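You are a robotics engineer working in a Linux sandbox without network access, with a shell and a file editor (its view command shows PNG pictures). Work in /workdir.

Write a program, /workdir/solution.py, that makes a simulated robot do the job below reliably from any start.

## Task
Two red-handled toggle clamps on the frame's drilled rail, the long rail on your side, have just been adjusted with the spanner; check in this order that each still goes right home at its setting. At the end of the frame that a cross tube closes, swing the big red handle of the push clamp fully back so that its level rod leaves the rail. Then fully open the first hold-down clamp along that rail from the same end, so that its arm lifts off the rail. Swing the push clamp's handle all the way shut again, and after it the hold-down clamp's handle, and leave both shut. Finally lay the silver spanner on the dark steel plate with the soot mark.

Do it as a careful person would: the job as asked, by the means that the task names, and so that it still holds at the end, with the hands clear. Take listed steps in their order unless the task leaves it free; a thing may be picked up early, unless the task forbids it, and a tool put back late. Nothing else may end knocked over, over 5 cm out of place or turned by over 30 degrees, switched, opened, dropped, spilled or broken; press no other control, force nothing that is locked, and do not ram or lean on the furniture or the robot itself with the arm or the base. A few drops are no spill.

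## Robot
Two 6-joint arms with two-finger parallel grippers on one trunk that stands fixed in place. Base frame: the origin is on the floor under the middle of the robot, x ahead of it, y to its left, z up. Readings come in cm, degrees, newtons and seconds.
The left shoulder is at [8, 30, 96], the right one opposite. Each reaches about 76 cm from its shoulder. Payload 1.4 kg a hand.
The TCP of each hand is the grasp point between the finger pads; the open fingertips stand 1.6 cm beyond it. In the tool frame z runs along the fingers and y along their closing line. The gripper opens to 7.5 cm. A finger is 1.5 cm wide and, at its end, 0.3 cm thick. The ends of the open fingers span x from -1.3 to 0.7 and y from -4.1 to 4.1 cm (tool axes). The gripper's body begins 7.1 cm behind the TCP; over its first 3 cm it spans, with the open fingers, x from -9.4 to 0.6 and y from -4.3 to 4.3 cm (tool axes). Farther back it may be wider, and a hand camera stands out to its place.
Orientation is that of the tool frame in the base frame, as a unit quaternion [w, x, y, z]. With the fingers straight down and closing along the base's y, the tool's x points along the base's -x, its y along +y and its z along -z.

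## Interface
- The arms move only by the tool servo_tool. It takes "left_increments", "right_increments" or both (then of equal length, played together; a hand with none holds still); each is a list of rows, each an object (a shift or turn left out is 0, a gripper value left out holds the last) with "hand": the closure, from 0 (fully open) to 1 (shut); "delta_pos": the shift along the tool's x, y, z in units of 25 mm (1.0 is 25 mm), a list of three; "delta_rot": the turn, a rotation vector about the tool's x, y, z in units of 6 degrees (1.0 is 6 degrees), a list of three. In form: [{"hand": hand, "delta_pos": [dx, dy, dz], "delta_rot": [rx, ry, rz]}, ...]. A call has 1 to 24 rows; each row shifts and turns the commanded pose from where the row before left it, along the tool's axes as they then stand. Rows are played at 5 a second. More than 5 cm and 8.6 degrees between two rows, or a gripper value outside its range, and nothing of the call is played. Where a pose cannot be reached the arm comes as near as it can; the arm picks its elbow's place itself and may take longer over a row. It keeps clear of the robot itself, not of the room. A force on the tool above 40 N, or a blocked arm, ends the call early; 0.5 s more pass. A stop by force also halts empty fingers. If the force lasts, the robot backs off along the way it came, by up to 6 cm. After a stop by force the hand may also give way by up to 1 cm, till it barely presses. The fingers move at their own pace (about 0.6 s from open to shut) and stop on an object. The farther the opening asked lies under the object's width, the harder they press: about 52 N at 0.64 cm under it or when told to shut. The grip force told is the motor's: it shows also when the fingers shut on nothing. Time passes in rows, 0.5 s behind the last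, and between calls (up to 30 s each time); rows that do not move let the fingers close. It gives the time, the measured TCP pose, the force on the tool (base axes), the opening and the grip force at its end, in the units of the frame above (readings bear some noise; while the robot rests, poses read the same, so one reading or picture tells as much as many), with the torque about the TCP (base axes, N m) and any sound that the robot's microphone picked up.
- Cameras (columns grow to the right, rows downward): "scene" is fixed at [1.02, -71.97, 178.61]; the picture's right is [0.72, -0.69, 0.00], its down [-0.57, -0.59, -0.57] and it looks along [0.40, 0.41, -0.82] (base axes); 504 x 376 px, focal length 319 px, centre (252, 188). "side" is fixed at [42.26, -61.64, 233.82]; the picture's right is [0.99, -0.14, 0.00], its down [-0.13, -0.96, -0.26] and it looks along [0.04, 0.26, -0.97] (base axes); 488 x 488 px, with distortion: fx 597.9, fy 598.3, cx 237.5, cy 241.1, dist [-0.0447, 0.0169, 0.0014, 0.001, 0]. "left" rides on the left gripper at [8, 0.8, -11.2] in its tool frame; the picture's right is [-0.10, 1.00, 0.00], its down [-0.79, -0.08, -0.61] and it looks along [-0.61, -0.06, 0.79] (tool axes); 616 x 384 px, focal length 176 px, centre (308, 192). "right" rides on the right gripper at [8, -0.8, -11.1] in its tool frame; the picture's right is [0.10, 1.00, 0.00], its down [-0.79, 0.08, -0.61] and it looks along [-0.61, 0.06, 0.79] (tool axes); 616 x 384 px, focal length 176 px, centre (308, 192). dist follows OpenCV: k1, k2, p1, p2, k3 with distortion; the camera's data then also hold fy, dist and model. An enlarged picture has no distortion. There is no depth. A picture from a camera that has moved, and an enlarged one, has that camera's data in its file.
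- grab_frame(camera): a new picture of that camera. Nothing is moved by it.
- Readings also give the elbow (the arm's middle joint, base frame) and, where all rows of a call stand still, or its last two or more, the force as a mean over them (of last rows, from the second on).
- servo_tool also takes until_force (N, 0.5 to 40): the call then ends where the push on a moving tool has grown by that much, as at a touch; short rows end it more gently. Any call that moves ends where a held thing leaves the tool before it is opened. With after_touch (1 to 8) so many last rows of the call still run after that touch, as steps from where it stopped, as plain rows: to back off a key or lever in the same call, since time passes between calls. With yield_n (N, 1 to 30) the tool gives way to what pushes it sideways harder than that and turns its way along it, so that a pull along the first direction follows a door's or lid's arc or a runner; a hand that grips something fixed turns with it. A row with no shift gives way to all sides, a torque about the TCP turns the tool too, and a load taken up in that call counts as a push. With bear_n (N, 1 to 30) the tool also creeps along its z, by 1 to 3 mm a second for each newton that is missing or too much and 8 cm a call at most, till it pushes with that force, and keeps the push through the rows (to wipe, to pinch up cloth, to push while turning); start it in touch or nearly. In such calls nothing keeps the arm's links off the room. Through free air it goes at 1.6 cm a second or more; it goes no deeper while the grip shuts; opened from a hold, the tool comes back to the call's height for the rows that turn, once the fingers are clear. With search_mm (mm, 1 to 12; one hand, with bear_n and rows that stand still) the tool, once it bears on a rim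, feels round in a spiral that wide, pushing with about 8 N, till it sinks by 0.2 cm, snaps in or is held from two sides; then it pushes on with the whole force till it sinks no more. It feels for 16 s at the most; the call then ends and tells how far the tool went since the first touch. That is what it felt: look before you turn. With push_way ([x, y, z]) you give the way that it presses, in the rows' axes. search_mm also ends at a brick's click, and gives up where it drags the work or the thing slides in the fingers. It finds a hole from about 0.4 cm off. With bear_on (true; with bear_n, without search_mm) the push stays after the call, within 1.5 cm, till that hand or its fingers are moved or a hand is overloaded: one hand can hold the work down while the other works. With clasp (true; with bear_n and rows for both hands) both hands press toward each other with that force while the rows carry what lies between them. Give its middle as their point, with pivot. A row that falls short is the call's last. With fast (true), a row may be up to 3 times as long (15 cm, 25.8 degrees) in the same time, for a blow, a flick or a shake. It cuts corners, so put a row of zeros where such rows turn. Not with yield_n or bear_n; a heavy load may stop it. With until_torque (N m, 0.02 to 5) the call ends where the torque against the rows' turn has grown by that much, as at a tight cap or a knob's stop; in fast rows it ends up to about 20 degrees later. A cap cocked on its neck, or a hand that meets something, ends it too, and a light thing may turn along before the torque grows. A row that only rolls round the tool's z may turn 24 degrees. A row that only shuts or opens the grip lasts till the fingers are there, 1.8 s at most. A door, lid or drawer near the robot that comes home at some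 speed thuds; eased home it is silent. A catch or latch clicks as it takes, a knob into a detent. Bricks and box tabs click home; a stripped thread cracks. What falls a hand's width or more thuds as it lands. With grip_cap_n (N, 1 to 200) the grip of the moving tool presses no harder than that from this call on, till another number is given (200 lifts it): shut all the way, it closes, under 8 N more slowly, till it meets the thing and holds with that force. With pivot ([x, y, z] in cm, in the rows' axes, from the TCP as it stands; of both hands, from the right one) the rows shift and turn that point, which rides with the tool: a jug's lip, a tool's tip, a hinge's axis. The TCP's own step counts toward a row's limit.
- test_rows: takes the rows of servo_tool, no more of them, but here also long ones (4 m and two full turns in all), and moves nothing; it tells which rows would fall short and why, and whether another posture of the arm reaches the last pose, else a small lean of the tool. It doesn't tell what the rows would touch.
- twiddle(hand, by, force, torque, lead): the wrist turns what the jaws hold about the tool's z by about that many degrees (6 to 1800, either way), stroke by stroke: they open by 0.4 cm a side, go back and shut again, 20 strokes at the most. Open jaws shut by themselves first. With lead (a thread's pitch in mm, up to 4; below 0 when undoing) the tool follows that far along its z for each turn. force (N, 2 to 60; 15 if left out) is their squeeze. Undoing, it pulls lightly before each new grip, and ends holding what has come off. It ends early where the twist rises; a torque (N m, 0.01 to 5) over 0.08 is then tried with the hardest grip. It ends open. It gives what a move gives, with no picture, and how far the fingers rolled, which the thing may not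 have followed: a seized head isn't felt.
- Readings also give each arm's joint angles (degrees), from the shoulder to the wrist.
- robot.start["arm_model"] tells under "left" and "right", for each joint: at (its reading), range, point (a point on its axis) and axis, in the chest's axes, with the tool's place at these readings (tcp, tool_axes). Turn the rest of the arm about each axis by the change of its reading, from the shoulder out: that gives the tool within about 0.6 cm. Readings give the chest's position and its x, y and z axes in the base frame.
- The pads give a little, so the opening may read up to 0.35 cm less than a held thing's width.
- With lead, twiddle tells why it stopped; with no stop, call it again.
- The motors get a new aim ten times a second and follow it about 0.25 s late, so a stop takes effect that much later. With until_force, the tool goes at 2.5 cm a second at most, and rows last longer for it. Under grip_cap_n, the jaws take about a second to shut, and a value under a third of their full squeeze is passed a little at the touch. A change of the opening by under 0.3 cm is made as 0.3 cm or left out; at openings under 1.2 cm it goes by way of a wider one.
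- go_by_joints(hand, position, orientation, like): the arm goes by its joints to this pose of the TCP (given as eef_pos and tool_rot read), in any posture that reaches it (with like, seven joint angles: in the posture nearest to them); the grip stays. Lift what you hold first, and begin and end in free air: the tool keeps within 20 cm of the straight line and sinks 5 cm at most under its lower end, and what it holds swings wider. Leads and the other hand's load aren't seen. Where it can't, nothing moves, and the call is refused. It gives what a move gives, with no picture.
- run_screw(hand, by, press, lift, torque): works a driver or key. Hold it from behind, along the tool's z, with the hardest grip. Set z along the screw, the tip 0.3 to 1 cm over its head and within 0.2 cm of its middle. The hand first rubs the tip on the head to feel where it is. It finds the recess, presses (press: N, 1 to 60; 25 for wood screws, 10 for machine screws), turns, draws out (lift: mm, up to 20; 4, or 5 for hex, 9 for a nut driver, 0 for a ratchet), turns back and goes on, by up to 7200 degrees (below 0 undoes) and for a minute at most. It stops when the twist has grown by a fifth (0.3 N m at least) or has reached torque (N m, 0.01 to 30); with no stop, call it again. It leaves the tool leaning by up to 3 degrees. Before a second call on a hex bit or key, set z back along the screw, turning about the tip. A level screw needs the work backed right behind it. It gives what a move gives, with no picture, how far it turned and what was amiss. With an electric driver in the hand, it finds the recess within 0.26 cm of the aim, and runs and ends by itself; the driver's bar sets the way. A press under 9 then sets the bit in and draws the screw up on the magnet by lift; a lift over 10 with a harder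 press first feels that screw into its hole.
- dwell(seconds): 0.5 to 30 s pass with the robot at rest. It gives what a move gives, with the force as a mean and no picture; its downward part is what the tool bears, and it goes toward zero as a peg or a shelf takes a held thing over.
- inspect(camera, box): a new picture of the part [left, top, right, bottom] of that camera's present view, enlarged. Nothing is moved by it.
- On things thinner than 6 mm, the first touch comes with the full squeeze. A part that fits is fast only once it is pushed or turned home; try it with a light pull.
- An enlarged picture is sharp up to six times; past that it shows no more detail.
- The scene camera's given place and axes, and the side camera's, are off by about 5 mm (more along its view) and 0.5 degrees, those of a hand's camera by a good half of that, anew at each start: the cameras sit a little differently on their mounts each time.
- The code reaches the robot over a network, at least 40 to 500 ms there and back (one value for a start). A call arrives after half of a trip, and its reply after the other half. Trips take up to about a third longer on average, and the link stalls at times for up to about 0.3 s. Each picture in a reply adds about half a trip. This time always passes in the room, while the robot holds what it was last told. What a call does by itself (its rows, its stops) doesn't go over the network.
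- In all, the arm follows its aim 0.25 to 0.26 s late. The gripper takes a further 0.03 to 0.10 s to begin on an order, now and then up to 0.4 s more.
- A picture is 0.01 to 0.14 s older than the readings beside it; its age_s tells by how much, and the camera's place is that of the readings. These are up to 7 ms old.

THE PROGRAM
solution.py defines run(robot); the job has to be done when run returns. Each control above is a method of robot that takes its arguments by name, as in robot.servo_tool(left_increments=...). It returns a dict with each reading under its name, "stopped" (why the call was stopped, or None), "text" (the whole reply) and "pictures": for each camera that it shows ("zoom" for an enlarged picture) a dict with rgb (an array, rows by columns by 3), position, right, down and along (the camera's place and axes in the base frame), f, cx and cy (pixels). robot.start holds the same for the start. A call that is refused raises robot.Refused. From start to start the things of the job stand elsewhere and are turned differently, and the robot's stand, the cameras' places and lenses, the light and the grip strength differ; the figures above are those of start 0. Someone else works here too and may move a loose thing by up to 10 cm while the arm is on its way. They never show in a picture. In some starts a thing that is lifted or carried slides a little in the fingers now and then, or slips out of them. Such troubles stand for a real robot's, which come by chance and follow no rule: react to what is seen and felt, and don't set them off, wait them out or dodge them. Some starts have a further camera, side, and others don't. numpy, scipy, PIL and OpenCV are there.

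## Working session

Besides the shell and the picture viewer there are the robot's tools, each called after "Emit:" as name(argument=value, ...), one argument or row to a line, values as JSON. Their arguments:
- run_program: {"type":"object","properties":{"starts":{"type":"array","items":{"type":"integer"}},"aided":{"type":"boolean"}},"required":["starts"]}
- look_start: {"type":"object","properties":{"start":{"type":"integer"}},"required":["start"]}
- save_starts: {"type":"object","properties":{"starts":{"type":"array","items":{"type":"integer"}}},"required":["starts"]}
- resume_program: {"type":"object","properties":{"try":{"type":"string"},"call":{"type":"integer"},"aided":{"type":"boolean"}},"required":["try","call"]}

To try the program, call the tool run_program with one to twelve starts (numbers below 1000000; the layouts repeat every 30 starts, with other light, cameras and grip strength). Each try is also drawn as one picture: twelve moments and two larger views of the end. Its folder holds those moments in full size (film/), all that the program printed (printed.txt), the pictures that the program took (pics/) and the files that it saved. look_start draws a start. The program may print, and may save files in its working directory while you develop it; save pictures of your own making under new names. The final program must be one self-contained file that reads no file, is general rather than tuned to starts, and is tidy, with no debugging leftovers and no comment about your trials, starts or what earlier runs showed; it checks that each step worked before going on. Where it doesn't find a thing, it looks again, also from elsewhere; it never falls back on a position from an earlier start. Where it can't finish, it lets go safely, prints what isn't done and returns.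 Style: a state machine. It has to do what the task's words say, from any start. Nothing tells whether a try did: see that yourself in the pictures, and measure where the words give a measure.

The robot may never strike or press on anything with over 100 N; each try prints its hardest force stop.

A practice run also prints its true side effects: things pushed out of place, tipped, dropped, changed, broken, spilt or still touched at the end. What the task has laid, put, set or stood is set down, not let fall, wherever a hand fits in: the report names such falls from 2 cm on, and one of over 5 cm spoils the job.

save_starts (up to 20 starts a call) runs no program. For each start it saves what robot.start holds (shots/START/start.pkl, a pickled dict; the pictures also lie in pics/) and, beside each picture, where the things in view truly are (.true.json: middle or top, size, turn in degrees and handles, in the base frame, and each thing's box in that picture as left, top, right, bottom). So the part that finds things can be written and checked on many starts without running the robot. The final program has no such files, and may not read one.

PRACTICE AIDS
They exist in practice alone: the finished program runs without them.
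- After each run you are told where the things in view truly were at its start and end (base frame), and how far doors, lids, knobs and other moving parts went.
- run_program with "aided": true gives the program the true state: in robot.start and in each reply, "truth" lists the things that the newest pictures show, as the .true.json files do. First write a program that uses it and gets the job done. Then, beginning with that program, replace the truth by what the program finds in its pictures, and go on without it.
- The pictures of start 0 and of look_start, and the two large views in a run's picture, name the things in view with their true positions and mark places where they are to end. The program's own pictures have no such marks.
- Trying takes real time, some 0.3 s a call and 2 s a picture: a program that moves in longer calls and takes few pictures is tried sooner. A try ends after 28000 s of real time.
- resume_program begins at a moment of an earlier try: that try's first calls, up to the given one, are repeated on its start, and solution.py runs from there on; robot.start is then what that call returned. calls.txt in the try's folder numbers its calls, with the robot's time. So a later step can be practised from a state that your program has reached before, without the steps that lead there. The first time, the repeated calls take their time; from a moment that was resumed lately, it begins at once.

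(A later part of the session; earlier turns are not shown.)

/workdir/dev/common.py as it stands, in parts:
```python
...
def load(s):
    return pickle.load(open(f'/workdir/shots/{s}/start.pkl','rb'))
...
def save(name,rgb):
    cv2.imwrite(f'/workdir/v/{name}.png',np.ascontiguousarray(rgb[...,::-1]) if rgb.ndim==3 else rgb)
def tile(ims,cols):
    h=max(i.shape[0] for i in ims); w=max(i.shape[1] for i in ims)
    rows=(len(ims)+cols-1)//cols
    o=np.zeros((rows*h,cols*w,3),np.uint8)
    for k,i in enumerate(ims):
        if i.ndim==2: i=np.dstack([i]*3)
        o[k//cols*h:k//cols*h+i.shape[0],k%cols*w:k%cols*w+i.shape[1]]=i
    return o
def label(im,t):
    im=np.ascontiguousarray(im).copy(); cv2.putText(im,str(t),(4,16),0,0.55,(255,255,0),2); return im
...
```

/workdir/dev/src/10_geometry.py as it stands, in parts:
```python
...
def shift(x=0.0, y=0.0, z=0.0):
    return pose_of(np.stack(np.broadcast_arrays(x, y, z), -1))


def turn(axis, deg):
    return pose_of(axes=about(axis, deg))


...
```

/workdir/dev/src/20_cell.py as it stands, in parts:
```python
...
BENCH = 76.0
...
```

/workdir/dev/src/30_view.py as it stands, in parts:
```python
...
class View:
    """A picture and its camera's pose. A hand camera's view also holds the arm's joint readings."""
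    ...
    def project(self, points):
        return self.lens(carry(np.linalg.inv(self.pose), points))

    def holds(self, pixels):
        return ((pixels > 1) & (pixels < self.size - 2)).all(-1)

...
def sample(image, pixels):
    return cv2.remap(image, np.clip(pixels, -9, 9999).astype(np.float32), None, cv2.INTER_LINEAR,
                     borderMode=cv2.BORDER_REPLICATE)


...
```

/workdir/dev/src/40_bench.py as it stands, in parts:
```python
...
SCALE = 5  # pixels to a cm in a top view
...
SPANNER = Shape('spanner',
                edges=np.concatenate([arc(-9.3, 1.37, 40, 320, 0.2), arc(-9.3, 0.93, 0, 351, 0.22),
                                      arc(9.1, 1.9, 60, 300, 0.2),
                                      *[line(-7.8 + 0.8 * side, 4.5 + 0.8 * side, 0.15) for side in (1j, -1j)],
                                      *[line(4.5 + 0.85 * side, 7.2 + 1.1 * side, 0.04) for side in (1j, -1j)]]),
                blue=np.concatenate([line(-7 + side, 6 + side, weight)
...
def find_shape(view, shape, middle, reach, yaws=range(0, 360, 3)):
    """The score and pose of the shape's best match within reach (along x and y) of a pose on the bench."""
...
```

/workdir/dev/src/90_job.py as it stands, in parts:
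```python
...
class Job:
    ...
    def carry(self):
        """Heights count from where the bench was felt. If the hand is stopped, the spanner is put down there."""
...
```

Emit:
run_program(
  starts=[72022,84028,48003,69020],
  aided=true,
)

```text
start 72022: the program ran to its end; ended at 1153 s after 703 calls; force stops 2, the hardest at 40 N; side effects: none; picture: runs/030_start72022/film.png
truly, at the start (base frame, cm): near push clamp middle [60.7, -27.6, 95.4], turned to -0.0 degrees (shut 0.0, open 115.0); drilled rail near clamp middle [61.3, 0.4, 96.2], turned to -0.0 degrees (shut 0.0, open 62.0); spanner middle [22.1, -47.8, 76.5], turned -131.0 degrees; wide test plate middle [63.1, -50.7, 76.2], turned -10.0 degrees; far push clamp middle [60.7, 24.8, 95.4], turned to -0.0 degrees (shut 0.0, open 115.0); near push clamp plunger middle [63.4, -27.6, 91.2], slid to 0.04 (shut 0.0, open 3.0); far push clamp plunger middle [63.4, 24.8, 91.2], slid to 0.04 (shut 0.0, open 3.0); drilled rail far clamp middle [61.3, 50.6, 96.2], turned to -0.0 degrees (shut 0.0, open 62.0); drilled steel rail middle [71.6, 45.5, 91.0], turned 0.0 degrees; rubber mallet middle [27.0, -66.0, 78.9], turned 0.0 degrees; tape measure middle [8.0, -48.0, 79.3], turned 30.0 degrees; drilled rail far clamp bar middle [70.4, 50.6, 96.7], turned to 0.0 degrees (shut 0.0, open 90.0); long flat bar middle [54.0, -66.0, 76.3], turned -3.0 degrees; degreaser spray trigger middle [8.1, -58.5, 94.0], turned to -0.0 degrees (shut 0.0, open 20.0); drilled rail near clamp bar middle [70.1, 0.4, 96.2], turned to 0.0 degrees (shut 0.0, open 90.0); end tube clamp bar middle [83.0, -25.0, 96.2], turned to 0.0 degrees (shut 0.0, open 90.0)
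truly, at the end (base frame, cm): near push clamp middle [60.7, -27.6, 95.4], turned to -0.0 degrees (shut 0.0, open 115.0); drilled rail near clamp middle [61.3, 0.4, 96.2], turned to -0.0 degrees (shut 0.0, open 62.0); spanner middle [22.1, -47.8, 76.5], turned -131.0 degrees; wide test plate middle [63.1, -50.7, 76.2], turned -10.0 degrees; drilled rail far clamp middle [61.3, 50.6, 96.2], turned to -0.0 degrees (shut 0.0, open 62.0); near push clamp plunger middle [63.4, -27.6, 91.2], slid to 0.04 (shut 0.0, open 3.0); degreaser spray trigger middle [8.1, -58.5, 94.0], turned to -0.0 degrees (shut 0.0, open 20.0); anti-spatter spray trigger middle [-0.1, -48.0, 94.0], turned to -0.0 degrees (shut 0.0, open 20.0); far push clamp middle [60.7, 24.8, 95.4], turned to -0.0 degrees (shut 0.0, open 115.0); tape measure middle [8.0, -48.0, 79.3], turned 30.0 degrees
truly, parts that move: near push clamp turns from 0 (shut) to 115 (open) degrees: -0 at the start, -0 to 115 on the way, -0 at the end; drilled rail near clamp turns from 0 (shut) to 62 (open) degrees: -0 at the start, -0 to 62 on the way, -0 at the end; far push clamp turns from 0 (shut) to 115 (open) degrees: -0 at the start, -0 to -0 on the way, -0 at the end; near push clamp plunger slides from 0 (shut) to 30 (open) mm: 0.4 at the start, 0.4 to 30 on the way, 0.4 at the end; far push clamp plunger slides from 0 (shut) to 30 (open) mm: 0.4 at the start, 0.4 to 0.4 on the way, 0.4 at the end; drilled rail far clamp turns from 0 (shut) to 62 (open) degrees: -0 at the start, -0 to -0 on the way, -0 at the end; drilled rail far clamp bar turns from 0 (shut) to 90 (open) degrees: 0 at the start, 0 to 0 on the way, 0 at the end; degreaser spray trigger turns from 0 (shut) to 20 (open) degrees: -0 at the start, -0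 to -0 on the way, -0 at the end

start 84028: the program ran to its end; ended at 542 s after 310 calls; force stops 0; side effects: none; picture: runs/030_start84028/film.png
truly, at the start (base frame, cm): near push clamp middle [65.7, -27.6, 95.4], turned to -0.0 degrees (shut 0.0, open 115.0); drilled rail near clamp middle [66.3, 0.4, 96.2], turned to -0.0 degrees (shut 0.0, open 62.0); spanner middle [37.6, -52.6, 76.5], turned -159.0 degrees; wide test plate middle [67.4, -51.4, 76.2], turned 15.0 degrees; far push clamp middle [65.7, 24.8, 95.4], turned to -0.0 degrees (shut 0.0, open 115.0); near push clamp plunger middle [68.4, -27.6, 91.2], slid to 0.04 (shut 0.0, open 3.0); far push clamp plunger middle [68.4, 24.8, 91.2], slid to 0.04 (shut 0.0, open 3.0); tape measure middle [13.0, -48.0, 79.3], turned 30.0 degrees; drilled rail far clamp middle [66.3, 50.6, 96.2], turned to -0.0 degrees (shut 0.0, open 62.0); rubber mallet middle [32.0, -66.0, 78.9], turned 0.0 degrees; degreaser spray trigger middle [13.1, -58.5, 94.0], turned to -0.0 degrees (shut 0.0, open 20.0); anti-spatter spray trigger middle [4.9, -48.0, 94.0], turned to -0.0 degrees (shut 0.0, open 20.0); drilled steel rail middle [76.6, 45.5, 91.0], turned 0.0 degrees; degreaser spray middle [10.0, -58.5, 87.2], turned -180.0 degrees; drilled rail far clamp bar middle [75.4, 50.6, 96.7], turned to 0.0 degrees (shut 0.0, open 90.0); long flat bar middle [59.0, -66.0, 76.3], turned -3.0 degrees
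truly, at the end (base frame, cm): near push clamp middle [65.7, -27.6, 95.4], turned to -0.0 degrees (shut 0.0, open 115.0); drilled rail near clamp middle [66.3, 0.4, 96.2], turned to -0.0 degrees (shut 0.0, open 62.0); spanner middle [66.4, -51.3, 76.8], turned 177.0 degrees; wide test plate middle [67.4, -51.4, 76.2], turned 15.0 degrees; degreaser spray trigger middle [13.1, -58.5, 94.0], turned to -0.0 degrees (shut 0.0, open 20.0); anti-spatter spray trigger middle [4.9, -48.0, 94.0], turned to -0.0 degrees (shut 0.0, open 20.0); degreaser spray middle [10.0, -58.5, 87.2], turned -180.0 degrees; tape measure middle [13.0, -48.0, 79.3], turned 30.0 degrees; anti-spatter spray middle [2.0, -49.0, 87.2], turned -160.0 degrees; drilled rail far clamp middle [66.3, 50.6, 96.2], turned to -0.0 degrees (shut 0.0, open 62.0); rubber mallet middle [32.0, -66.0, 78.9], turned 0.0 degrees
truly, parts that move: near push clamp turns from 0 (shut) to 115 (open) degrees: -0 at the start, -0 to 115 on the way, -0 at the end; drilled rail near clamp turns from 0 (shut) to 62 (open) degrees: -0 at the start, -0 to 62 on the way, -0 at the end; far push clamp turns from 0 (shut) to 115 (open) degrees: -0 at the start, -0 to -0 on the way, -0 at the end; near push clamp plunger slides from 0 (shut) to 30 (open) mm: 0.4 at the start, 0.4 to 30 on the way, 0.4 at the end; far push clamp plunger slides from 0 (shut) to 30 (open) mm: 0.4 at the start, 0.4 to 0.4 on the way, 0.4 at the end; drilled rail far clamp turns from 0 (shut) to 62 (open) degrees: -0 at the start, -0 to -0 on the way, -0 at the end; degreaser spray trigger turns from 0 (shut) to 20 (open) degrees: -0 at the start, -0 to -0 on the way, -0 at the end; anti-spatter spray trigger turns from 0 (shut) to 20 (open) degrees: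 -0 at the start, -0 to -0 on the way, -0 at the end

start 48003: the program ran to its end; ended at 436 s after 285 calls; force stops 0; side effects: none; picture: runs/030_start48003/film.png
truly, at the start (base frame, cm): near push clamp middle [60.7, -27.6, 95.4], turned to -0.0 degrees (shut 0.0, open 115.0); drilled rail near clamp middle [61.3, 0.4, 96.2], turned to -0.0 degrees (shut 0.0, open 62.0); spanner middle [29.8, -47.8, 76.3], turned -66.0 degrees; wide test plate middle [57.6, -52.6, 76.2], turned -91.0 degrees; far push clamp middle [60.7, 24.8, 95.4], turned to -0.0 degrees (shut 0.0, open 115.0); near push clamp plunger middle [63.4, -27.6, 91.2], slid to 0.04 (shut 0.0, open 3.0); far push clamp plunger middle [63.4, 24.8, 91.2], slid to 0.04 (shut 0.0, open 3.0); drilled rail far clamp middle [61.3, 50.6, 96.2], turned to -0.0 degrees (shut 0.0, open 62.0); drilled steel rail middle [71.6, 45.5, 91.0], turned 0.0 degrees; tape measure middle [8.0, -48.0, 79.3], turned 30.0 degrees; rubber mallet middle [27.0, -66.0, 78.9], turned 0.0 degrees; drilled rail far clamp bar middle [70.4, 50.6, 96.7], turned to 0.0 degrees (shut 0.0, open 90.0); long flat bar middle [54.0, -66.0, 76.3], turned -3.0 degrees; degreaser spray trigger middle [8.1, -58.5, 94.0], turned to -0.0 degrees (shut 0.0, open 20.0); drilled rail near clamp bar middle [70.1, 0.4, 96.2], turned to 0.0 degrees (shut 0.0, open 90.0); anti-spatter spray trigger middle [-0.1, -48.0, 94.0], turned to -0.0 degrees (shut 0.0, open 20.0)
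truly, at the end (base frame, cm): near push clamp middle [60.7, -27.6, 95.4], turned to -0.0 degrees (shut 0.0, open 115.0); drilled rail near clamp middle [61.3, 0.4, 96.2], turned to -0.0 degrees (shut 0.0, open 62.0); spanner middle [58.0, -52.4, 76.7], turned -68.0 degrees; wide test plate middle [57.6, -52.6, 76.2], turned -90.0 degrees; degreaser spray trigger middle [8.1, -58.5, 94.0], turned to -0.0 degrees (shut 0.0, open 20.0); anti-spatter spray trigger middle [-0.1, -48.0, 94.0], turned to -0.0 degrees (shut 0.0, open 20.0); drilled rail far clamp middle [61.3, 50.6, 96.2], turned to -0.0 degrees (shut 0.0, open 62.0); far push clamp middle [60.7, 24.8, 95.4], turned to -0.0 degrees (shut 0.0, open 115.0); tape measure middle [8.0, -48.0, 79.3], turned 30.0 degrees; degreaser spray middle [5.0, -58.5, 87.2], turned -180.0 degrees; rubber mallet middle [27.0, -66.0, 78.9], turned 0.0 degrees; anti-spatter spray middle [-3.0, -49.0, 87.2], turned -160.0 degrees; drilled rail far clamp bar middle [70.4, 50.6, 96.7], turned to 0.0 degrees (shut 0.0, open 90.0); far push clamp plunger middle [63.4, 24.8, 91.2], slid to 0.04 (shut 0.0, open 3.0)
truly, parts that move: near push clamp turns from 0 (shut) to 115 (open) degrees: -0 at the start, -0 to 115 on the way, -0 at the end; drilled rail near clamp turns from 0 (shut) to 62 (open) degrees: -0 at the start, -0 to 62 on the way, -0 at the end; far push clamp turns from 0 (shut) to 115 (open) degrees: -0 at the start, -0 to -0 on the way, -0 at the end; near push clamp plunger slides from 0 (shut) to 30 (open) mm: 0.4 at the start, 0.4 to 30 on the way, 0.4 at the end; far push clamp plunger slides from 0 (shut) to 30 (open) mm: 0.4 at the start, 0.4 to 0.4 on the way, 0.4 at the end; drilled rail far clamp turns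 from 0 (shut) to 62 (open) degrees: -0 at the start, -0 to -0 on the way, -0 at the end; drilled rail far clamp bar turns from 0 (shut) to 90 (open) degrees: 0 at the start, 0 to 0 on the way, 0 at the end; degreaser spray trigger turns from 0 (shut) to 20 (open) degrees: -0 at the start, -0 to -0 on the way, -0 at the end

start 69020: the program ran to its end; ended at 455 s after 273 calls; force stops 0; side effects: none; picture: runs/030_start69020/film.png
truly, at the start (base frame, cm): near push clamp middle [60.7, -32.6, 95.4], turned to -0.0 degrees (shut 0.0, open 115.0); drilled rail near clamp middle [61.3, -4.6, 96.2], turned to -0.0 degrees (shut 0.0, open 62.0); spanner middle [29.8, -52.2, 76.5], turned 48.0 degrees; wide test plate middle [64.3, -54.5, 76.2], turned 160.0 degrees; near push clamp plunger middle [63.4, -32.6, 91.2], slid to 0.04 (shut 0.0, open 3.0); far push clamp middle [60.7, 19.8, 95.4], turned to -0.0 degrees (shut 0.0, open 115.0); far push clamp plunger middle [63.4, 19.8, 91.2], slid to 0.04 (shut 0.0, open 3.0); drilled rail far clamp middle [61.3, 45.6, 96.2], turned to -0.0 degrees (shut 0.0, open 62.0); drilled steel rail middle [71.6, 40.5, 91.0], turned 0.0 degrees; drilled rail far clamp bar middle [70.4, 45.6, 96.7], turned to 0.0 degrees (shut 0.0, open 90.0); tape measure middle [8.0, -53.0, 79.3], turned 30.0 degrees; drilled rail near clamp bar middle [70.1, -4.6, 96.2], turned to 0.0 degrees (shut 0.0, open 90.0); rubber mallet middle [27.0, -71.0, 78.9], turned 0.0 degrees; end tube clamp bar middle [83.0, -30.0, 96.2], turned to 0.0 degrees (shut 0.0, open 90.0); cross tube clamp middle [83.8, 30.8, 96.2], turned to -0.0 degrees (shut 0.0, open 62.0); long flat bar middle [54.0, -71.0, 76.3], turned -3.0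 degrees
truly, at the end (base frame, cm): near push clamp middle [60.7, -32.6, 95.4], turned to -0.0 degrees (shut 0.0, open 115.0); drilled rail near clamp middle [61.3, -4.6, 96.2], turned to -0.0 degrees (shut 0.0, open 62.0); spanner middle [64.6, -55.0, 76.8], turned -10.0 degrees; wide test plate middle [64.3, -54.5, 76.2], turned 160.0 degrees; anti-spatter spray trigger middle [-0.1, -53.0, 94.0], turned to -0.0 degrees (shut 0.0, open 20.0); drilled rail far clamp middle [61.3, 45.6, 96.2], turned to -0.0 degrees (shut 0.0, open 62.0); degreaser spray middle [5.0, -63.5, 87.2], turned -180.0 degrees; tape measure middle [8.0, -53.0, 79.3], turned 30.0 degrees; anti-spatter spray middle [-3.0, -54.0, 87.2], turned -160.0 degrees; rubber mallet middle [27.0, -71.0, 78.9], turned 0.0 degrees; far push clamp middle [60.7, 19.8, 95.4], turned to -0.0 degrees (shut 0.0, open 115.0); drilled rail far clamp bar middle [70.4, 45.6, 96.7], turned to 0.0 degrees (shut 0.0, open 90.0)
truly, parts that move: near push clamp turns from 0 (shut) to 115 (open) degrees: -0 at the start, -0 to 115 on the way, -0 at the end; drilled rail near clamp turns from 0 (shut) to 62 (open) degrees: -0 at the start, -0 to 62 on the way, -0 at the end; near push clamp plunger slides from 0 (shut) to 30 (open) mm: 0.4 at the start, 0.4 to 30 on the way, 0.4 at the end; far push clamp turns from 0 (shut) to 115 (open) degrees: -0 at the start, -0 to -0 on the way, -0 at the end; far push clamp plunger slides from 0 (shut) to 30 (open) mm: 0.4 at the start, 0.4 to 0.4 on the way, 0.4 at the end; drilled rail far clamp turns from 0 (shut) to 62 (open) degrees: -0 at the start, -0 to -0 on the way, -0 at the end; drilled rail far clamp bar turns from 0 (shut) to 90 (open) degrees: 0 at the start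, 0 to 0 on the way, 0 at the end; drilled rail near clamp bar turns from 0 (shut) to 90 (open) degrees: 0 at the start, 0 to 90 on the way, 0 at the end
```

```bash
cd /workdir/dev; python3 sm.py 030 | cut -c1-900 | head -60; grep -n "find spanner" ../runs/030_start72022/printed.txt | head -30 | cut -c1-110; tail -4 ../runs/030_start72022/printed.txt | cut -c1-200; cat base.py; ls -la ../runs/030_*/shots.pkl
```

```text
48003: rP>115 rH>16 rH>62 rP>-0 rHb>6 rH>-0 p.79 p.83 P.84 s.59 s.76 S.85 T[c0.31 l30 o0.0 s0] S.47 S.46 z0. S.53 S.53 pick>C1.67
     [232] stopped in row 5 (right hand): the held thing left the tool; the commanded pose is now the measured one []
 carr>L0.0 P.83 S.75 T[c0.33 l30 o0.0 s0] S.46 S.46 z0. S.49 S.49 pick>C1.7 carr>S1.7 z0.2 set_>L P.74 S.65 calls 285 time 436.1 cpu 28
69020: rP>115 rH>17 rH>62 rP>-0 rHb>7 rH>-0 p.72 p.74 P.81 s.87 s.74 S.67 T[c0.49 l30 o2.0 s0] S.63 S.63 z0.1 S.47 S.56*4
   While picking up the spanner: the fingers hold the spanner at the wrong place
 P.81 S.65 T[c0.64 l30 o-2.0 s0] S.79 S.78 z0.2 S.88 S.88 pick>C1.65 carr>S1.63 z0.2 set_>L P.69 S.65 calls 273 time 454.4 cpu 29
72022: rP>115 rH>17 rHb>62 rP>-0 rH>6 rH>-0 p.72 p.76 P.85 s.49*15 s.43*17 S.54*15 T[c0.26 l22 o-2.0 s0] S.39*15 S.39*15 z-0.1
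   While picking up the spanner: the fingers missed the spanner's shank
 P.79 S.54*15 T[c0.63 l30 o3.0 s0] S.15*13 S.25*19 pick>S4.54 P.80 S.54*15 T[c0.88 l36 o-2.0 s-22] S.57*15 S.57*15 z-0.1
     [257] stopped in row 1 (right hand): the force on the tool passed its limit at 40 N (the readings are from after the stop); the 

   While picking up the spanner: the fingers missed the spanner's shank
 P.79 S.55*15 T[c0.96 l22 o-2.0 s0] S.39*15 S.39*15 z-0.1
   While picking up the spanner: the fingers missed the spanner's shank
 P.81 S.55*15 T[c1.02 l42 o-2.0 s22] S.20*14 S.23*22 pick>S4.51 P.77 S.53*15 T[c0.58 l0 o0.0 s0] S.48*14 S.48*14 z-0.4
   While picking up the spanner: the fingers missed the spanner's shank
 P.77 S.47*14 T[c1.19 l12 o3.0 s0] S.42*14 S.42*14 z-0.2
   While picking up the spanner: the fingers missed the spanner's shank
 P.82 S.55*15 T[c1.37 l30 o3.0 s0] S.14*14 S.23*23 pick>S4.51 P.78 S.54*15 T[c1.03 l12 o0.0 s22] S.47*14 S.47*14 z-0.2
   While picking up the spanner: the fingers missed the spanner's shank
 P.79 S.55*15 T[c1.58 l36 o-2.0 s-22] S.55*15 S.55*15 z-0.
     [400] stopped in row 1 (right hand): the force on the tool passed its limit at 40 N (the readings are from after the stop); the 

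   While picking up the spanner: the fingers missed the spanner's shank
 P.82 S.57*15 T[c1.60 l12 o3.0 s22] S.38*14 S.38*14 z-0.2
   While picking up the spanner: the fingers missed the spanner's shank
 P.84 S.54*15 T[c1.66 l22 o-2.0 s0] S.39*15 S.39*15 z-0.1
   While picking up the spanner: the fingers missed the spanner's shank
 P.83 S.54*15 T[c1.67 l25 o0.0 s-22] S.45*14 S.45*14 z0.2
   While picking up the spanner: the fingers missed the spanner's shank
 P.78 S.55*15 T[c1.52 l25 o-2.0 s0] S.41*14 S.41*14 z0.2
   While picking up the spanner: the fingers missed the spanner's shank
 P.77 S.53*15 T[c1.24 l12 o-4.0 s-22] S.46*14 S.47*14 z-0.1
   While picking up the spanner: the fingers missed the spanner's shank
 P.80 S.55*15 T[c1.73 l42 o-2.0 s22] S.21*15 S.24*21 pick>S4.51 P.77 S.53*15 T[c1.28 l0 o0.0 s0] S.43*15 S.43*15 z-0.4
   While picking up the spanner: the fingers missed the spanner's shank
 P.78 S.48*14 T[c1.89 l12 o3.0 s0] S.33*14 S.33*14 z-0.1
   While picking up the spanner: the fingers missed the spanner's shank
 P.79 S.53*15 T[c1.29 l12 o-4.0 s22] S.38*14 S.39*14 z-0.2
   While picking up the spanner: the fingers missed the spanner's shank
 P.85 S.48*14 T[c2.27 l25 o0.0 s-22] S.47*14 S.47*14 z0.2
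   While picking up the spanner: the fingers missed the spanner's shank
 P.77 S.55*15 T[c2.07 l30 o3.0 s0] S.15*16 S.24*23 pick>S4.51 P.80 S.47*14 T[c2.18 l25 o-2.0 s0] S.43*14 S.43*14 z0.2
   While picking up the spanner: the fingers missed the spanner's shank
 P.77 S.54*15 T[c1.62 l25 o-5.5 s0] S.38*14 S.38*14 z0.2
   While picking up the spanner: the fingers missed the spanner's shank
 P.83 S.55*15 T[c1.73 l12 o0.0 s22] S.46*14 S.46*14 z-0.2
   While picking up the spanner: the fingers missed the spanner's shank

   Not done: laying the spanner on the plate; taking the hands away
 calls 703 time 1153.3 cpu 181
84028: rP>115 rH>17>(scene 14±2.3 m0.97) rH>62 rP>-0 rHbb>7 rH>-0 p.86 p.80 P.83 s.70 s.87 S.77 T[c0.52 l36 o2.0 s0] S.76 S.75 z-0.1
   While picking up the spanner: the fingers missed the spanner's shank
 P.81 S.85 S.67 T[c0.15 l0 o0.0 s0] S.83 S.83 z-0.2 S.65 S.66 pick>C1.69 carr>S1.69 z-0.2 set_>L P.85 S.74 T[c0.44 l36 o2.0 s0] S.69 S.69 z-0.1 S.53*3 S.53*3 pick>C1.76 carr>S1.76 z-0. set_>L P.75 S.63 calls 310 time 542.0 cpu 35
44:  [204] find spanner scene 0.49 [ 35.7 -42.3] -3 ([22.1, -47.8, 76.5], -131.0, 1)
45:  [205] find spanner side 0.43 [  5.7 -45. ] 180 ([22.1, -47.8, 76.5], -131.0, 1)
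46:  [208] find spanner right 0.54 [ 35.5 -41.9] -3 ([22.1, -47.8, 76.5], -131.0, 1)
48:  [212] find spanner right 0.39 [ 36.1 -42.1] -6 ([22.1, -47.8, 76.5], -131.0, 1)
49:  [212] find spanner right 0.39 [ 36.1 -42.1] -6 ([22.1, -47.8, 76.5], -131.0, 1)
53:  [232] find spanner right 0.54 [ 35.5 -41.7] -3 ([22.1, -47.8, 76.5], -131.0, 1)
55:  [236] find spanner right 0.15 [ 34.3 -42.2] -3 ([22.1, -47.8, 76.5], -131.0, 1)
56:  [236] find spanner right 0.25 [ 40.7 -42.4] 0 ([22.1, -47.8, 76.5], -131.0, 1)
59:  [243] find spanner right 0.54 [ 35.5 -41.7] -3 ([22.1, -47.8, 76.5], -131.0, 1)
61:  [246] find spanner right 0.57 [ 35.9 -41.9] -3 ([22.1, -47.8, 76.5], -131.0, 1)
62:  [246] find spanner right 0.57 [ 35.9 -41.9] -3 ([22.1, -47.8, 76.5], -131.0, 1)
67:  [269] find spanner right 0.55 [ 35.7 -41.7] -3 ([22.1, -47.8, 76.5], -131.0, 1)
69:  [273] find spanner right 0.39 [ 36.1 -42.1] -6 ([22.1, -47.8, 76.5], -131.0, 1)
70:  [273] find spanner right 0.39 [ 36.1 -42.1] -6 ([22.1, -47.8, 76.5], -131.0, 1)
74:  [294] find spanner right 0.55 [ 35.7 -41.7] -3 ([22.1, -47.8, 76.5], -131.0, 1)
76:  [298] find spanner right 0.20 [ 34.7 -42.4] -3 ([22.1, -47.8, 76.5], -131.0, 1)
77:  [298] find spanner right 0.23 [ 43.1 -42.5] 0 ([22.1, -47.8, 76.5], -131.0, 1)
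80:  [304] find spanner right 0.53 [ 35.9 -41.9] -6 ([22.1, -47.8, 76.5], -131.0, 1)
82:  [307] find spanner right 0.48 [ 35.3 -42. ] -6 ([22.1, -47.8, 76.5], -131.0, 1)
83:  [307] find spanner right 0.48 [ 35.3 -42. ] -6 ([22.1, -47.8, 76.5], -131.0, 1)
87:  [327] find spanner right 0.47 [ 35.1 -41.9] -6 ([22.1, -47.8, 76.5], -131.0, 1)
89:  [330] find spanner right 0.42 [ 35.1 -42.1] -6 ([22.1, -47.8, 76.5], -131.0, 1)
90:  [330] find spanner right 0.42 [ 35.1 -42.1] -6 ([22.1, -47.8, 76.5], -131.0, 1)
94:  [350] find spanner right 0.55 [ 35.7 -41.5] -3 ([22.1, -47.8, 76.5], -131.0, 1)
96:  [353] find spanner right 0.14 [ 34.9 -42.1] 0 ([22.1, -47.8, 76.5], -131.0, 1)
97:  [353] find spanner right 0.23 [ 44.1 -42.4] 0 ([22.1, -47.8, 76.5], -131.0, 1)
100:  [360] find spanner right 0.54 [ 35.7 -41.7] -3 ([22.1, -47.8, 76.5], -131.0, 1)
102:  [364] find spanner right 0.47 [ 35.1 -41.9] -6 ([22.1, -47.8, 76.5], -131.0, 1)
103:  [364] find spanner right 0.47 [ 35.1 -41.9] -6 ([22.1, -47.8, 76.5], -131.0, 1)
107:  [385] find spanner right 0.55 [ 35.5 -41.7] -3 ([22.1, -47.8, 76.5], -131.0, 1)
While picking up the spanner: the fingers missed the spanner's shank
Not done: laying the spanner on the plate; taking the hands away
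END calls 703 time 1153.3 cpu 181
                                                                                                                                                                                                        
from common import *
import time,sys
for f in sorted(glob.glob('/workdir/dev/src/[1-8]*.py')): exec(compile(open(f).read(),f,'exec'))
np.set_printoptions(precision=2,suppress=True,linewidth=200)
def true_jig(T):
    P=np.array(T['near push clamp']['pivot']); a=-np.array(T['near push clamp']['axis']); u=np.cross(a,[0,0,1])
    return shift(P[0],P[1])@turn(Z,bearing(u))
def pose_from(st,side):
    return pose_of(st[side+'_eef_pos'],Rotation.from_quat(np.roll(st[side+'_tool_rot'],-1)).as_matrix())
def run_views(run,s):
    L=runlog(run); K={k:Kinematics(load(s%30),k) for k in ('right','left')}; out=[]
    for e in L.values():
        if 'pic' in e:
            n=e['kw']['camera']; v=View(n,pic(e['pic']),K[n].inverse(pose_from(e['read'],n))[0] if n in K else None)
            v.e=e; v.angles=dict.fromkeys(CLAMPS,0.); 
            for c,k in ((PUSH,'near push clamp'),(HOLD,'drilled rail near clamp')): v.angles[c]=(e['T'].get(k) or {}).get('now',0)
            out.append(v)
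    return out,K
-rw-r--r-- 1 agent agent 12513979 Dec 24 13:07 ../runs/030_start48003/shots.pkl
-rw-r--r-- 1 agent agent 12513977 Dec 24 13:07 ../runs/030_start69020/shots.pkl
-rw-r--r-- 1 agent agent 70762845 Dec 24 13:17 ../runs/030_start72022/shots.pkl
-rw-r--r-- 1 agent agent 16065931 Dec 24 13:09 ../runs/030_start84028/shots.pkl
```

```bash
cd /workdir/dev; grep -l find_shape *.py | xargs ls -lat; for f in tj.py tl.py; do echo "== $f"; cat $f; done; ls -la *.pkl; nproc; free -g | head -2
```

```text
-rw-r--r-- 1 agent agent  4655 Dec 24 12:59 harness.py
-rw-r--r-- 1 agent agent 71738 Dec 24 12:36 final_028.py
-rw-r--r-- 1 agent agent 71196 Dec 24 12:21 final_026.py
-rw-r--r-- 1 agent agent  2157 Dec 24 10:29 tj.py
-rw-r--r-- 1 agent agent  1817 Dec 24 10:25 th.py
-rw-r--r-- 1 agent agent  1212 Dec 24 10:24 ti.py
-rw-r--r-- 1 agent agent   802 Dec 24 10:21 tg.py
-rw-r--r-- 1 agent agent   611 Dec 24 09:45 td.py
== tj.py
from base import *
from multiprocessing import Pool
cv2.setNumThreads(1)
D=pickle.load(open('det.pkl','rb'))
PARTS=[arc(-9.3, 1.37, 40, 320, 1), arc(-9.3, 0.93, 0, 351, 1), arc(-9.3, 0.7, 0, 351, 1),arc(9.1, 1.9, 60, 300, 1),*[line(-7.8 + 0.8 * side, 4.5 + 0.8 * side, 1) for side in (1j, -1j)],
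   np.concatenate([line(-7 + 2.3 * side, 5 + 2.3 * side, .5) for side in (1j, -1j)])]
def parts(v,p):
    m=top_view(v,p,(14,12)); E=m[...,0]+1j*m[...,1]; o=[]
    for P in PARTS:
        px=np.round((P[:,0]+14+12j)*SCALE); e=E[px.imag.astype(int),px.real.astype(int)]
        o.append((-(e*np.conj((P[:,1]/abs(P[:,1]))**2)).real).mean())
    o.append(np.abs(e).mean())
    return o
def job(a):
    run,e,k=a; sh=SPANNER; L,W=(12,2.6)
    v=View(e['name'],pic(e['pic']),np.zeros(6) if e['name']=='right' else None); v.pose=e['pose']
    mid=e['jig']@shift(*SIDE_BENCH,BENCH)
    spine=v.project(patch(e[k],(L-1,W-1))); vis=v.holds(spine).all()
    t,p=find_shape(v,sh,e[k],(5,5),range(-9,10,3)); pt=parts(v,p)
    if not vis: p=e[k]
    m=np.zeros(v.rgb.shape[:2],np.uint8); cv2.fillConvexPoly(m,np.clip(v.project(carry(p,np.array([(L,W,.5),(L,-W,.5),(-L,-W,.5),(-L,W,.5)]))),-3000,3000).astype(np.int32),1)
    if v.holds(spine).any(): v.rgb=cv2.inpaint(v.rgb.astype(np.uint8),m,3,cv2.INPAINT_TELEA).astype(np.float32)
    f,p=find_shape(v,sh,mid,SIDE_BENCH_REACH,range(0,360,6))
    return dict(run=run,n=e['n'],name=e['name'],k=k,vis=vis,t=[t]+pt,f=[f]+parts(v,p))
A=[(r,e,'sp') for r,L in D.items() for e in L if e['k']=='inspect']
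R=Pool(2).map(job,A); pickle.dump(R,open('tj.pkl','wb'))
for name in('right','scene','side'):
    T=np.array([r['t'] for r in R if r['name']==name and r['vis'] and r['t'][0]>.4]); F=np.array([r['f'] for r in R if r['name']==name])
    print(name); print(np.percentile(T,[0,10,50],axis=0)); print(np.percentile(F,[100,90,50],axis=0))
    for nm,f in (('ring',lambda A:A[:,1:3].mean(1)),('min',lambda A:np.minimum(A[:,1:3].mean(1),A[:,4:6].min(1))),('geo',lambda A:np.cbrt(np.prod(np.clip(np.c_[A[:,1:3].mean(1),A[:,4:6]],0,1),1))),('clean',lambda A:A[:,0]-.3*A[:,-1])):
        print(nm,np.sort(f(T))[:5],-np.sort(-f(F))[:5])
== tl.py
from base import *
class R:
    def __init__(s,st): s.start=st
Arm.set_fingers=lambda *a:None
for s in (0,5,35,7,11,21,25,26):
  for known in (1,0):
    c=Cell(R(load(s))); C=Calibration(true_jig(truth(s)),[],{}); o=[]
    for a in c.arms:
        c.calibration=C if known else None
        W=[]; a.play=lambda w:W.append(w); c.lift(a); c.calibration=C
        o.append(f'{a.side} {origin(W[0][-1]-a.pose).round(1)} {c.room(a).clearance(np.r_[[a.q],a.model.inverse(W[0])[0]])[::2].round(1)}')
    print(s,known,*o)
-rw-r--r-- 1 agent agent      812 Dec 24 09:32 ba.pkl
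-rw-r--r-- 1 agent agent     9651 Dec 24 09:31 cal.pkl
-rw-r--r-- 1 agent agent   124250 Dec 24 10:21 det.pkl
-rw-r--r-- 1 agent agent 35031446 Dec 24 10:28 th.pkl
-rw-r--r-- 1 agent agent    54129 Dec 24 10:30 tj.pkl
2
               total        used        free      shared  buff/cache   available
Mem:               3           0           3           0           0           3
```

```bash
cd /workdir/dev; cat > u0.py <<'E'
from base import *
def mkview(s):
    v=View.__new__(View); v.name=s['name']; v.rgb=s['rgb'].astype(np.float32); v.pose=v.given=s['pose']; v.f=s['f']; v.centre=s['centre']; v.joints=s['joints']; v.size=np.array(v.rgb.shape[1::-1]); return v
def tpose(t): return shift(*t['centre'][:2],BENCH)@turn(Z,t['yaw'])
def flat(v,middle,reach,z=0.5,S=SCALE):
    x,y=np.meshgrid(*(np.arange(-side*S,side*S+1)/S for side in reach))
    px=v.project(carry(middle,np.dstack([x,y,np.full_like(x,z)])))
    return (sample(v.rgb,px)*v.holds(px)[...,None]).astype(np.uint8)
def draw(im,middle,reach,pose,shape,col,S=SCALE):
    p=shape.edges[::4,0]; l=carry(np.linalg.inv(middle)@pose,np.c_[p.real,p.imag,0*p.real])[:,:2]
    for q in (l+reach)*S: cv2.circle(im,(int(round(q[0])),int(round(q[1]))),0,col,1)
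    return im
E
cat > u1.py <<'E'
from u0 import *
S=[s for s in pickle.load(open('../runs/030_start72022/shots.pkl','rb')) if s['shape']=='spanner' and not s['k']][:8]
ims=[]
for s in S:
    v=mkview(s); m=shift(28,-46,BENCH); r=(20,13)
    t=find_shape(v,SPANNER,tpose(s['true']),(2,2),yaws=(-6,-3,0,3,6,174,177,180,183,186))
    im=flat(v,m,r,S=8); draw(im,m,r,s['r'][1],SPANNER,(255,0,0),8); 
    ims.append(label(im,f"{s['n']} {s['name']} {s['r'][0]:.2f} true {t[0]:.2f}"))
save('p',tile(ims,4))
E
python3 u1.py
```

```text
(no output)
```

View /workdir/v/p.png

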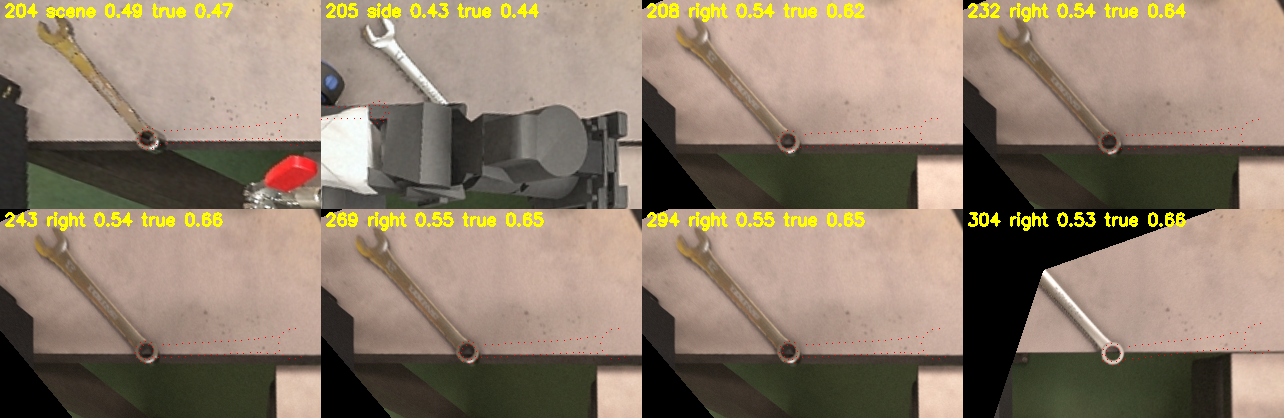

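```bash
cd /workdir/dev; grep -A9 -m1 "transfer" ../runs/030_start84028/printed.txt | cut -c1-170; grep -A8 -m1 "transfer" ../runs/030_start69020/printed.txt | cut -c1-170; python3 - <<'E'
import pickle
L=pickle.load(open('../runs/030_start84028/log.pkl','rb'))
for e in L[205:226]: print(e['n'],e['k'],e['read']['right_eef_pos'],e['read']['right_grip_width'],e['read']['right_wrist_force'],e['T']['spanner']['centre'],e['T']['spanner']['yaw'])
E
grep -l det.pkl *.py; cat tf.py; cat th.py
```

```text
[214] t376 transfer c0.52 lean 36.0 off 2.0 skew 0.0 to [ 67.5 -51.6  76.4] 175.0
  [218] find spanner right 0.76 [ 39.5 -52.3] -159 ([37.6, -52.6, 76.5], -159.0, 1)
  [218] find spanner right 0.75 [ 39.5 -52.3] -159 ([37.6, -52.6, 76.5], -159.0, 1)
  [226] touch [-0.  -0.  -0.1] [77.72, 77.35, 77.31, 77.27, 77.3] ([30.2, -49.2, 76.5], -157.0, 1)
While picking up the spanner: the fingers missed the spanner's shank
  [234] find plate right 0.81 [ 67.7 -51.6] 15 ([67.4, -51.4, 76.2], 15.0, 0)
  [237] find spanner right 0.85 [ 31.1 -49.5] -156 ([30.2, -49.2, 76.5], -157.0, 1)
  [240] find spanner right 0.67 [ 31.1 -49.1] -159 ([30.2, -49.2, 76.5], -157.0, 1)
[240] t427 transfer c0.15 lean 0.0 off 0.0 skew 0.0 to [ 47.5 -50.4  76. ] 160.0
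  [243] find spanner right 0.83 [ 31.4 -48.8] -159 ([30.2, -49.2, 76.5], -157.0, 1)
[213] t346 transfer c0.49 lean 30.0 off 2.0 skew 0.0 to [ 63.4 -54.7  76.4] 149.0
  [217] find spanner right 0.63 [ 28.  -53.5] 48 ([29.8, -52.2, 76.5], 48.0, 1)
  [217] find spanner right 0.63 [ 28.  -53.5] 48 ([29.8, -52.2, 76.5], 48.0, 1)
  [225] touch [-0.1 -0.1  0.1] [78.01, 77.9, 77.89, 77.86, 77.87] ([29.8, -52.2, 76.5], 48.0, 1)
  [227] find spanner right 0.47 [ 28.5 -53.3] 48 ([29.8, -52.2, 76.5], 48.0, 1)
  [227] find spanner right 0.56 [ 27.1 -54.5] 51 ([29.8, -52.2, 76.5], 48.0, 1)
While picking up the spanner: the fingers hold the spanner at the wrong place
  [233] find plate right 0.81 [ 63.4 -54.7] 159 ([64.3, -54.5, 76.2], 160.0, 0)
  [237] find spanner right 0.65 [ 29.4 -53. ] 48 ([29.7, -52.3, 76.5], 49.0, 1)
206 servo_tool [47.88, -51.49, 111.64] 3.44 [-2.2, 3.8, -1.6] [37.6, -52.6, 76.5] -159.0
207 servo_tool [47.88, -51.5, 111.64] 3.44 [-2.2, 4.2, -1.4] [37.6, -52.6, 76.5] -159.0
208 grab_frame [47.88, -51.5, 111.64] 3.44 [-2.2, 4.2, -1.4] [37.6, -52.6, 76.5] -159.0
209 inspect [47.88, -51.5, 111.64] 3.44 [-2.2, 4.2, -1.4] [37.6, -52.6, 76.5] -159.0
210 inspect [47.88, -51.5, 111.64] 3.44 [-2.2, 4.2, -1.4] [37.6, -52.6, 76.5] -159.0
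211 inspect [47.88, -51.5, 111.64] 3.44 [-2.2, 4.2, -1.4] [37.6, -52.6, 76.5] -159.0
212 servo_tool [37.05, -40.85, 106.65] 3.44 [1.8, -1.6, 0.8] [37.6, -52.6, 76.5] -159.0
213 grab_frame [37.05, -40.85, 106.65] 3.44 [1.8, -1.6, 0.8] [37.6, -52.6, 76.5] -159.0
214 inspect [37.05, -40.85, 106.65] 3.44 [1.8, -1.6, 0.8] [37.6, -52.6, 76.5] -159.0
215 servo_tool [37.05, -40.82, 106.62] 4.53 [1.9, -2.0, 1.9] [37.6, -52.6, 76.5] -159.0
216 servo_tool [40.3, -52.33, 98.82] 4.53 [-4.0, 5.7, -3.3] [37.6, -52.6, 76.5] -159.0
217 servo_tool [35.18, -53.07, 83.87] 4.53 [-1.6, 1.7, 1.1] [37.6, -52.6, 76.5] -159.0
218 grab_frame [35.18, -53.07, 83.87] 4.53 [-1.6, 1.7, 1.1] [37.6, -52.6, 76.5] -159.0
219 servo_tool [35.07, -52.99, 78.96] 4.53 [-0.9, -0.1, 2.7] [30.2, -49.2, 76.5] -157.0
220 servo_tool [35.02, -52.95, 78.57] 4.53 [1.4, 0.2, 2.2] [30.2, -49.2, 76.5] -157.0
221 servo_tool [35.07, -53.0, 78.22] 4.53 [0.5, -0.4, 2.1] [30.2, -49.2, 76.5] -157.0
222 servo_tool [35.01, -52.93, 77.72] 4.53 [0.2, 0.4, 1.3] [30.2, -49.2, 76.5] -157.0
223 servo_tool [35.01, -52.99, 77.35] 4.53 [0.7, -0.5, 2.3] [30.2, -49.2, 76.5] -157.0
224 servo_tool [35.02, -53.0, 77.31] 4.54 [-1.4, 1.7, 5.9] [30.2, -49.2, 76.5] -157.0
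225 servo_tool [35.08, -52.93, 77.27] 4.54 [-1.6, 0.9, 8.2] [30.2, -49.2, 76.5] -157.0
226 servo_tool [35.07, -52.94, 77.3] 4.54 [-0.7, -0.1, 4.6] [30.2, -49.2, 76.5] -157.0
tb.py
tf.py
tg.py
th.py
ti.py
tj.py
# detector data: rectified views with truth, from aided runs
from base import *
import pickle,os
def P(t,z): return shift(*t['centre'][:2],z)@turn(Z,t['yaw'])
D=pickle.load(open('det.pkl','rb')) if os.path.exists('det.pkl') else {}
for d in sorted(glob.glob('/workdir/runs/*_start*')):
    run=d.split('/')[-1]
    if int(run[:3])<16 or run in D or not os.path.exists(d+'/log.pkl'): continue
    s=int(run.split('start')[1]); V,K=run_views(run,s); T=truth(s%30)
    if not V or not V[-1].e['T'].get('spanner'): continue
    C=Calibration(true_jig(T),['scene','side'],K)
    for v in V:
        if v.e['n']<=45: C.observe([v],v.angles,1.4)
    import re
    ns=[int(m) for m in re.findall(r'\[(\d+)\] find',open(d+'/printed.txt').read())]
    D[run]=[dict(n=v.e['n'],k=v.e['k'],name=v.name,pic=v.e['pic'],pose=C.camera(v),jig=C.jig(),sp=P(v.e['T']['spanner'],76),pl=P(v.e['T']['wide test plate'],76)) for v in V if v.e['n'] in ns]
pickle.dump(D,open('det.pkl','wb')); print(sum(map(len,D.values())))
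from base import *
from multiprocessing import Pool
cv2.setNumThreads(1)
D=pickle.load(open('det.pkl','rb'))
def crop(v,p,r=(13,6),s=8):
    x,y=np.meshgrid(np.arange(-r[0]*s,r[0]*s)/s,np.arange(-r[1]*s,r[1]*s)/s)
    return sample(v.rgb,v.project(carry(p,np.dstack([x,y,x*0+.5])))).astype(np.uint8)
def job(a):
    run,e,k=a; sh=SPANNER if k=='sp' else PLATE; L,W=(12,2.6) if k=='sp' else (8.5,5.5)
    v=View(e['name'],pic(e['pic']),np.zeros(6) if e['name']=='right' else None); v.pose=e['pose']
    mid=e['jig']@shift(*SIDE_BENCH,BENCH)
    spine=v.project(patch(e[k],(L-1,W-1))); vis=v.holds(spine).all()
    t,p=find_shape(v,sh,e[k],(5,5),range(-9,10,3)); ct=crop(v,p)
    if not vis: p=e[k]
    m=np.zeros(v.rgb.shape[:2],np.uint8); cv2.fillConvexPoly(m,np.clip(v.project(carry(p,np.array([(L,W,.5),(L,-W,.5),(-L,-W,.5),(-L,W,.5)]))),-3000,3000).astype(np.int32),1)
    if v.holds(spine).any(): v.rgb=cv2.inpaint(v.rgb.astype(np.uint8),m,3,cv2.INPAINT_TELEA).astype(np.float32)
    f,p=find_shape(v,sh,mid,SIDE_BENCH_REACH,range(0,360 if k=='sp' else 180,6))
    return dict(run=run,n=e['n'],name=e['name'],k=k,vis=vis,t=t,f=f,ct=ct,cf=crop(v,p))
A=[(r,e,k) for r,L in D.items() for e in L if e['k']=='inspect' for k in('sp','pl')]
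R=Pool(2).map(job,A); pickle.dump(R,open('th.pkl','wb')); ims=[]
for k in('sp','pl'):
  for name in('right','scene','side'):
    Q=[r for r in R if r['name']==name and r['k']==k]; T=sorted([r for r in Q if r['vis']],key=lambda r:r['t']); F=sorted(Q,key=lambda r:-r['f'])
    print(k,name,len(T),np.array([r['t'] for r in T[:8]]),np.array([r['f'] for r in F[:8]]),np.mean([r['t']>r['f'] for r in T]).round(2))
    ims+=[label(r['ct'],f"{name[:2]} {r['run'][9:]} {r['t']:.2f}") for r in T[:3]]+[label(r['cf'],f"F {r['run'][9:]} {r['f']:.2f}") for r in F[:3]]
save('g',tile(ims,6))
```

```bash
cd /workdir/dev; cat > u1.py <<'E'
from u0 import *
ims=[]
for run in ('69020','84028','48003'):
  S=[s for s in pickle.load(open(f'../runs/030_start{run}/shots.pkl','rb')) if s['shape']=='spanner' and s['k'] and s['reach'][0]>5]
  for s in S:
    v=mkview(s); m=s['middle']; r=(20,7)
    im=flat(v,m,r,S=8); draw(im,m,r,s['r'][1],SPANNER,(255,0,0),8); draw(im,m,r,m,SPANNER,(0,0,255),8); 
    ims.append(label(im,f"{run} {s['n']} {s['r'][0]:.2f}"))
save('p',tile(ims,4))
E
python3 u1.py
```

```text
(no output)
```

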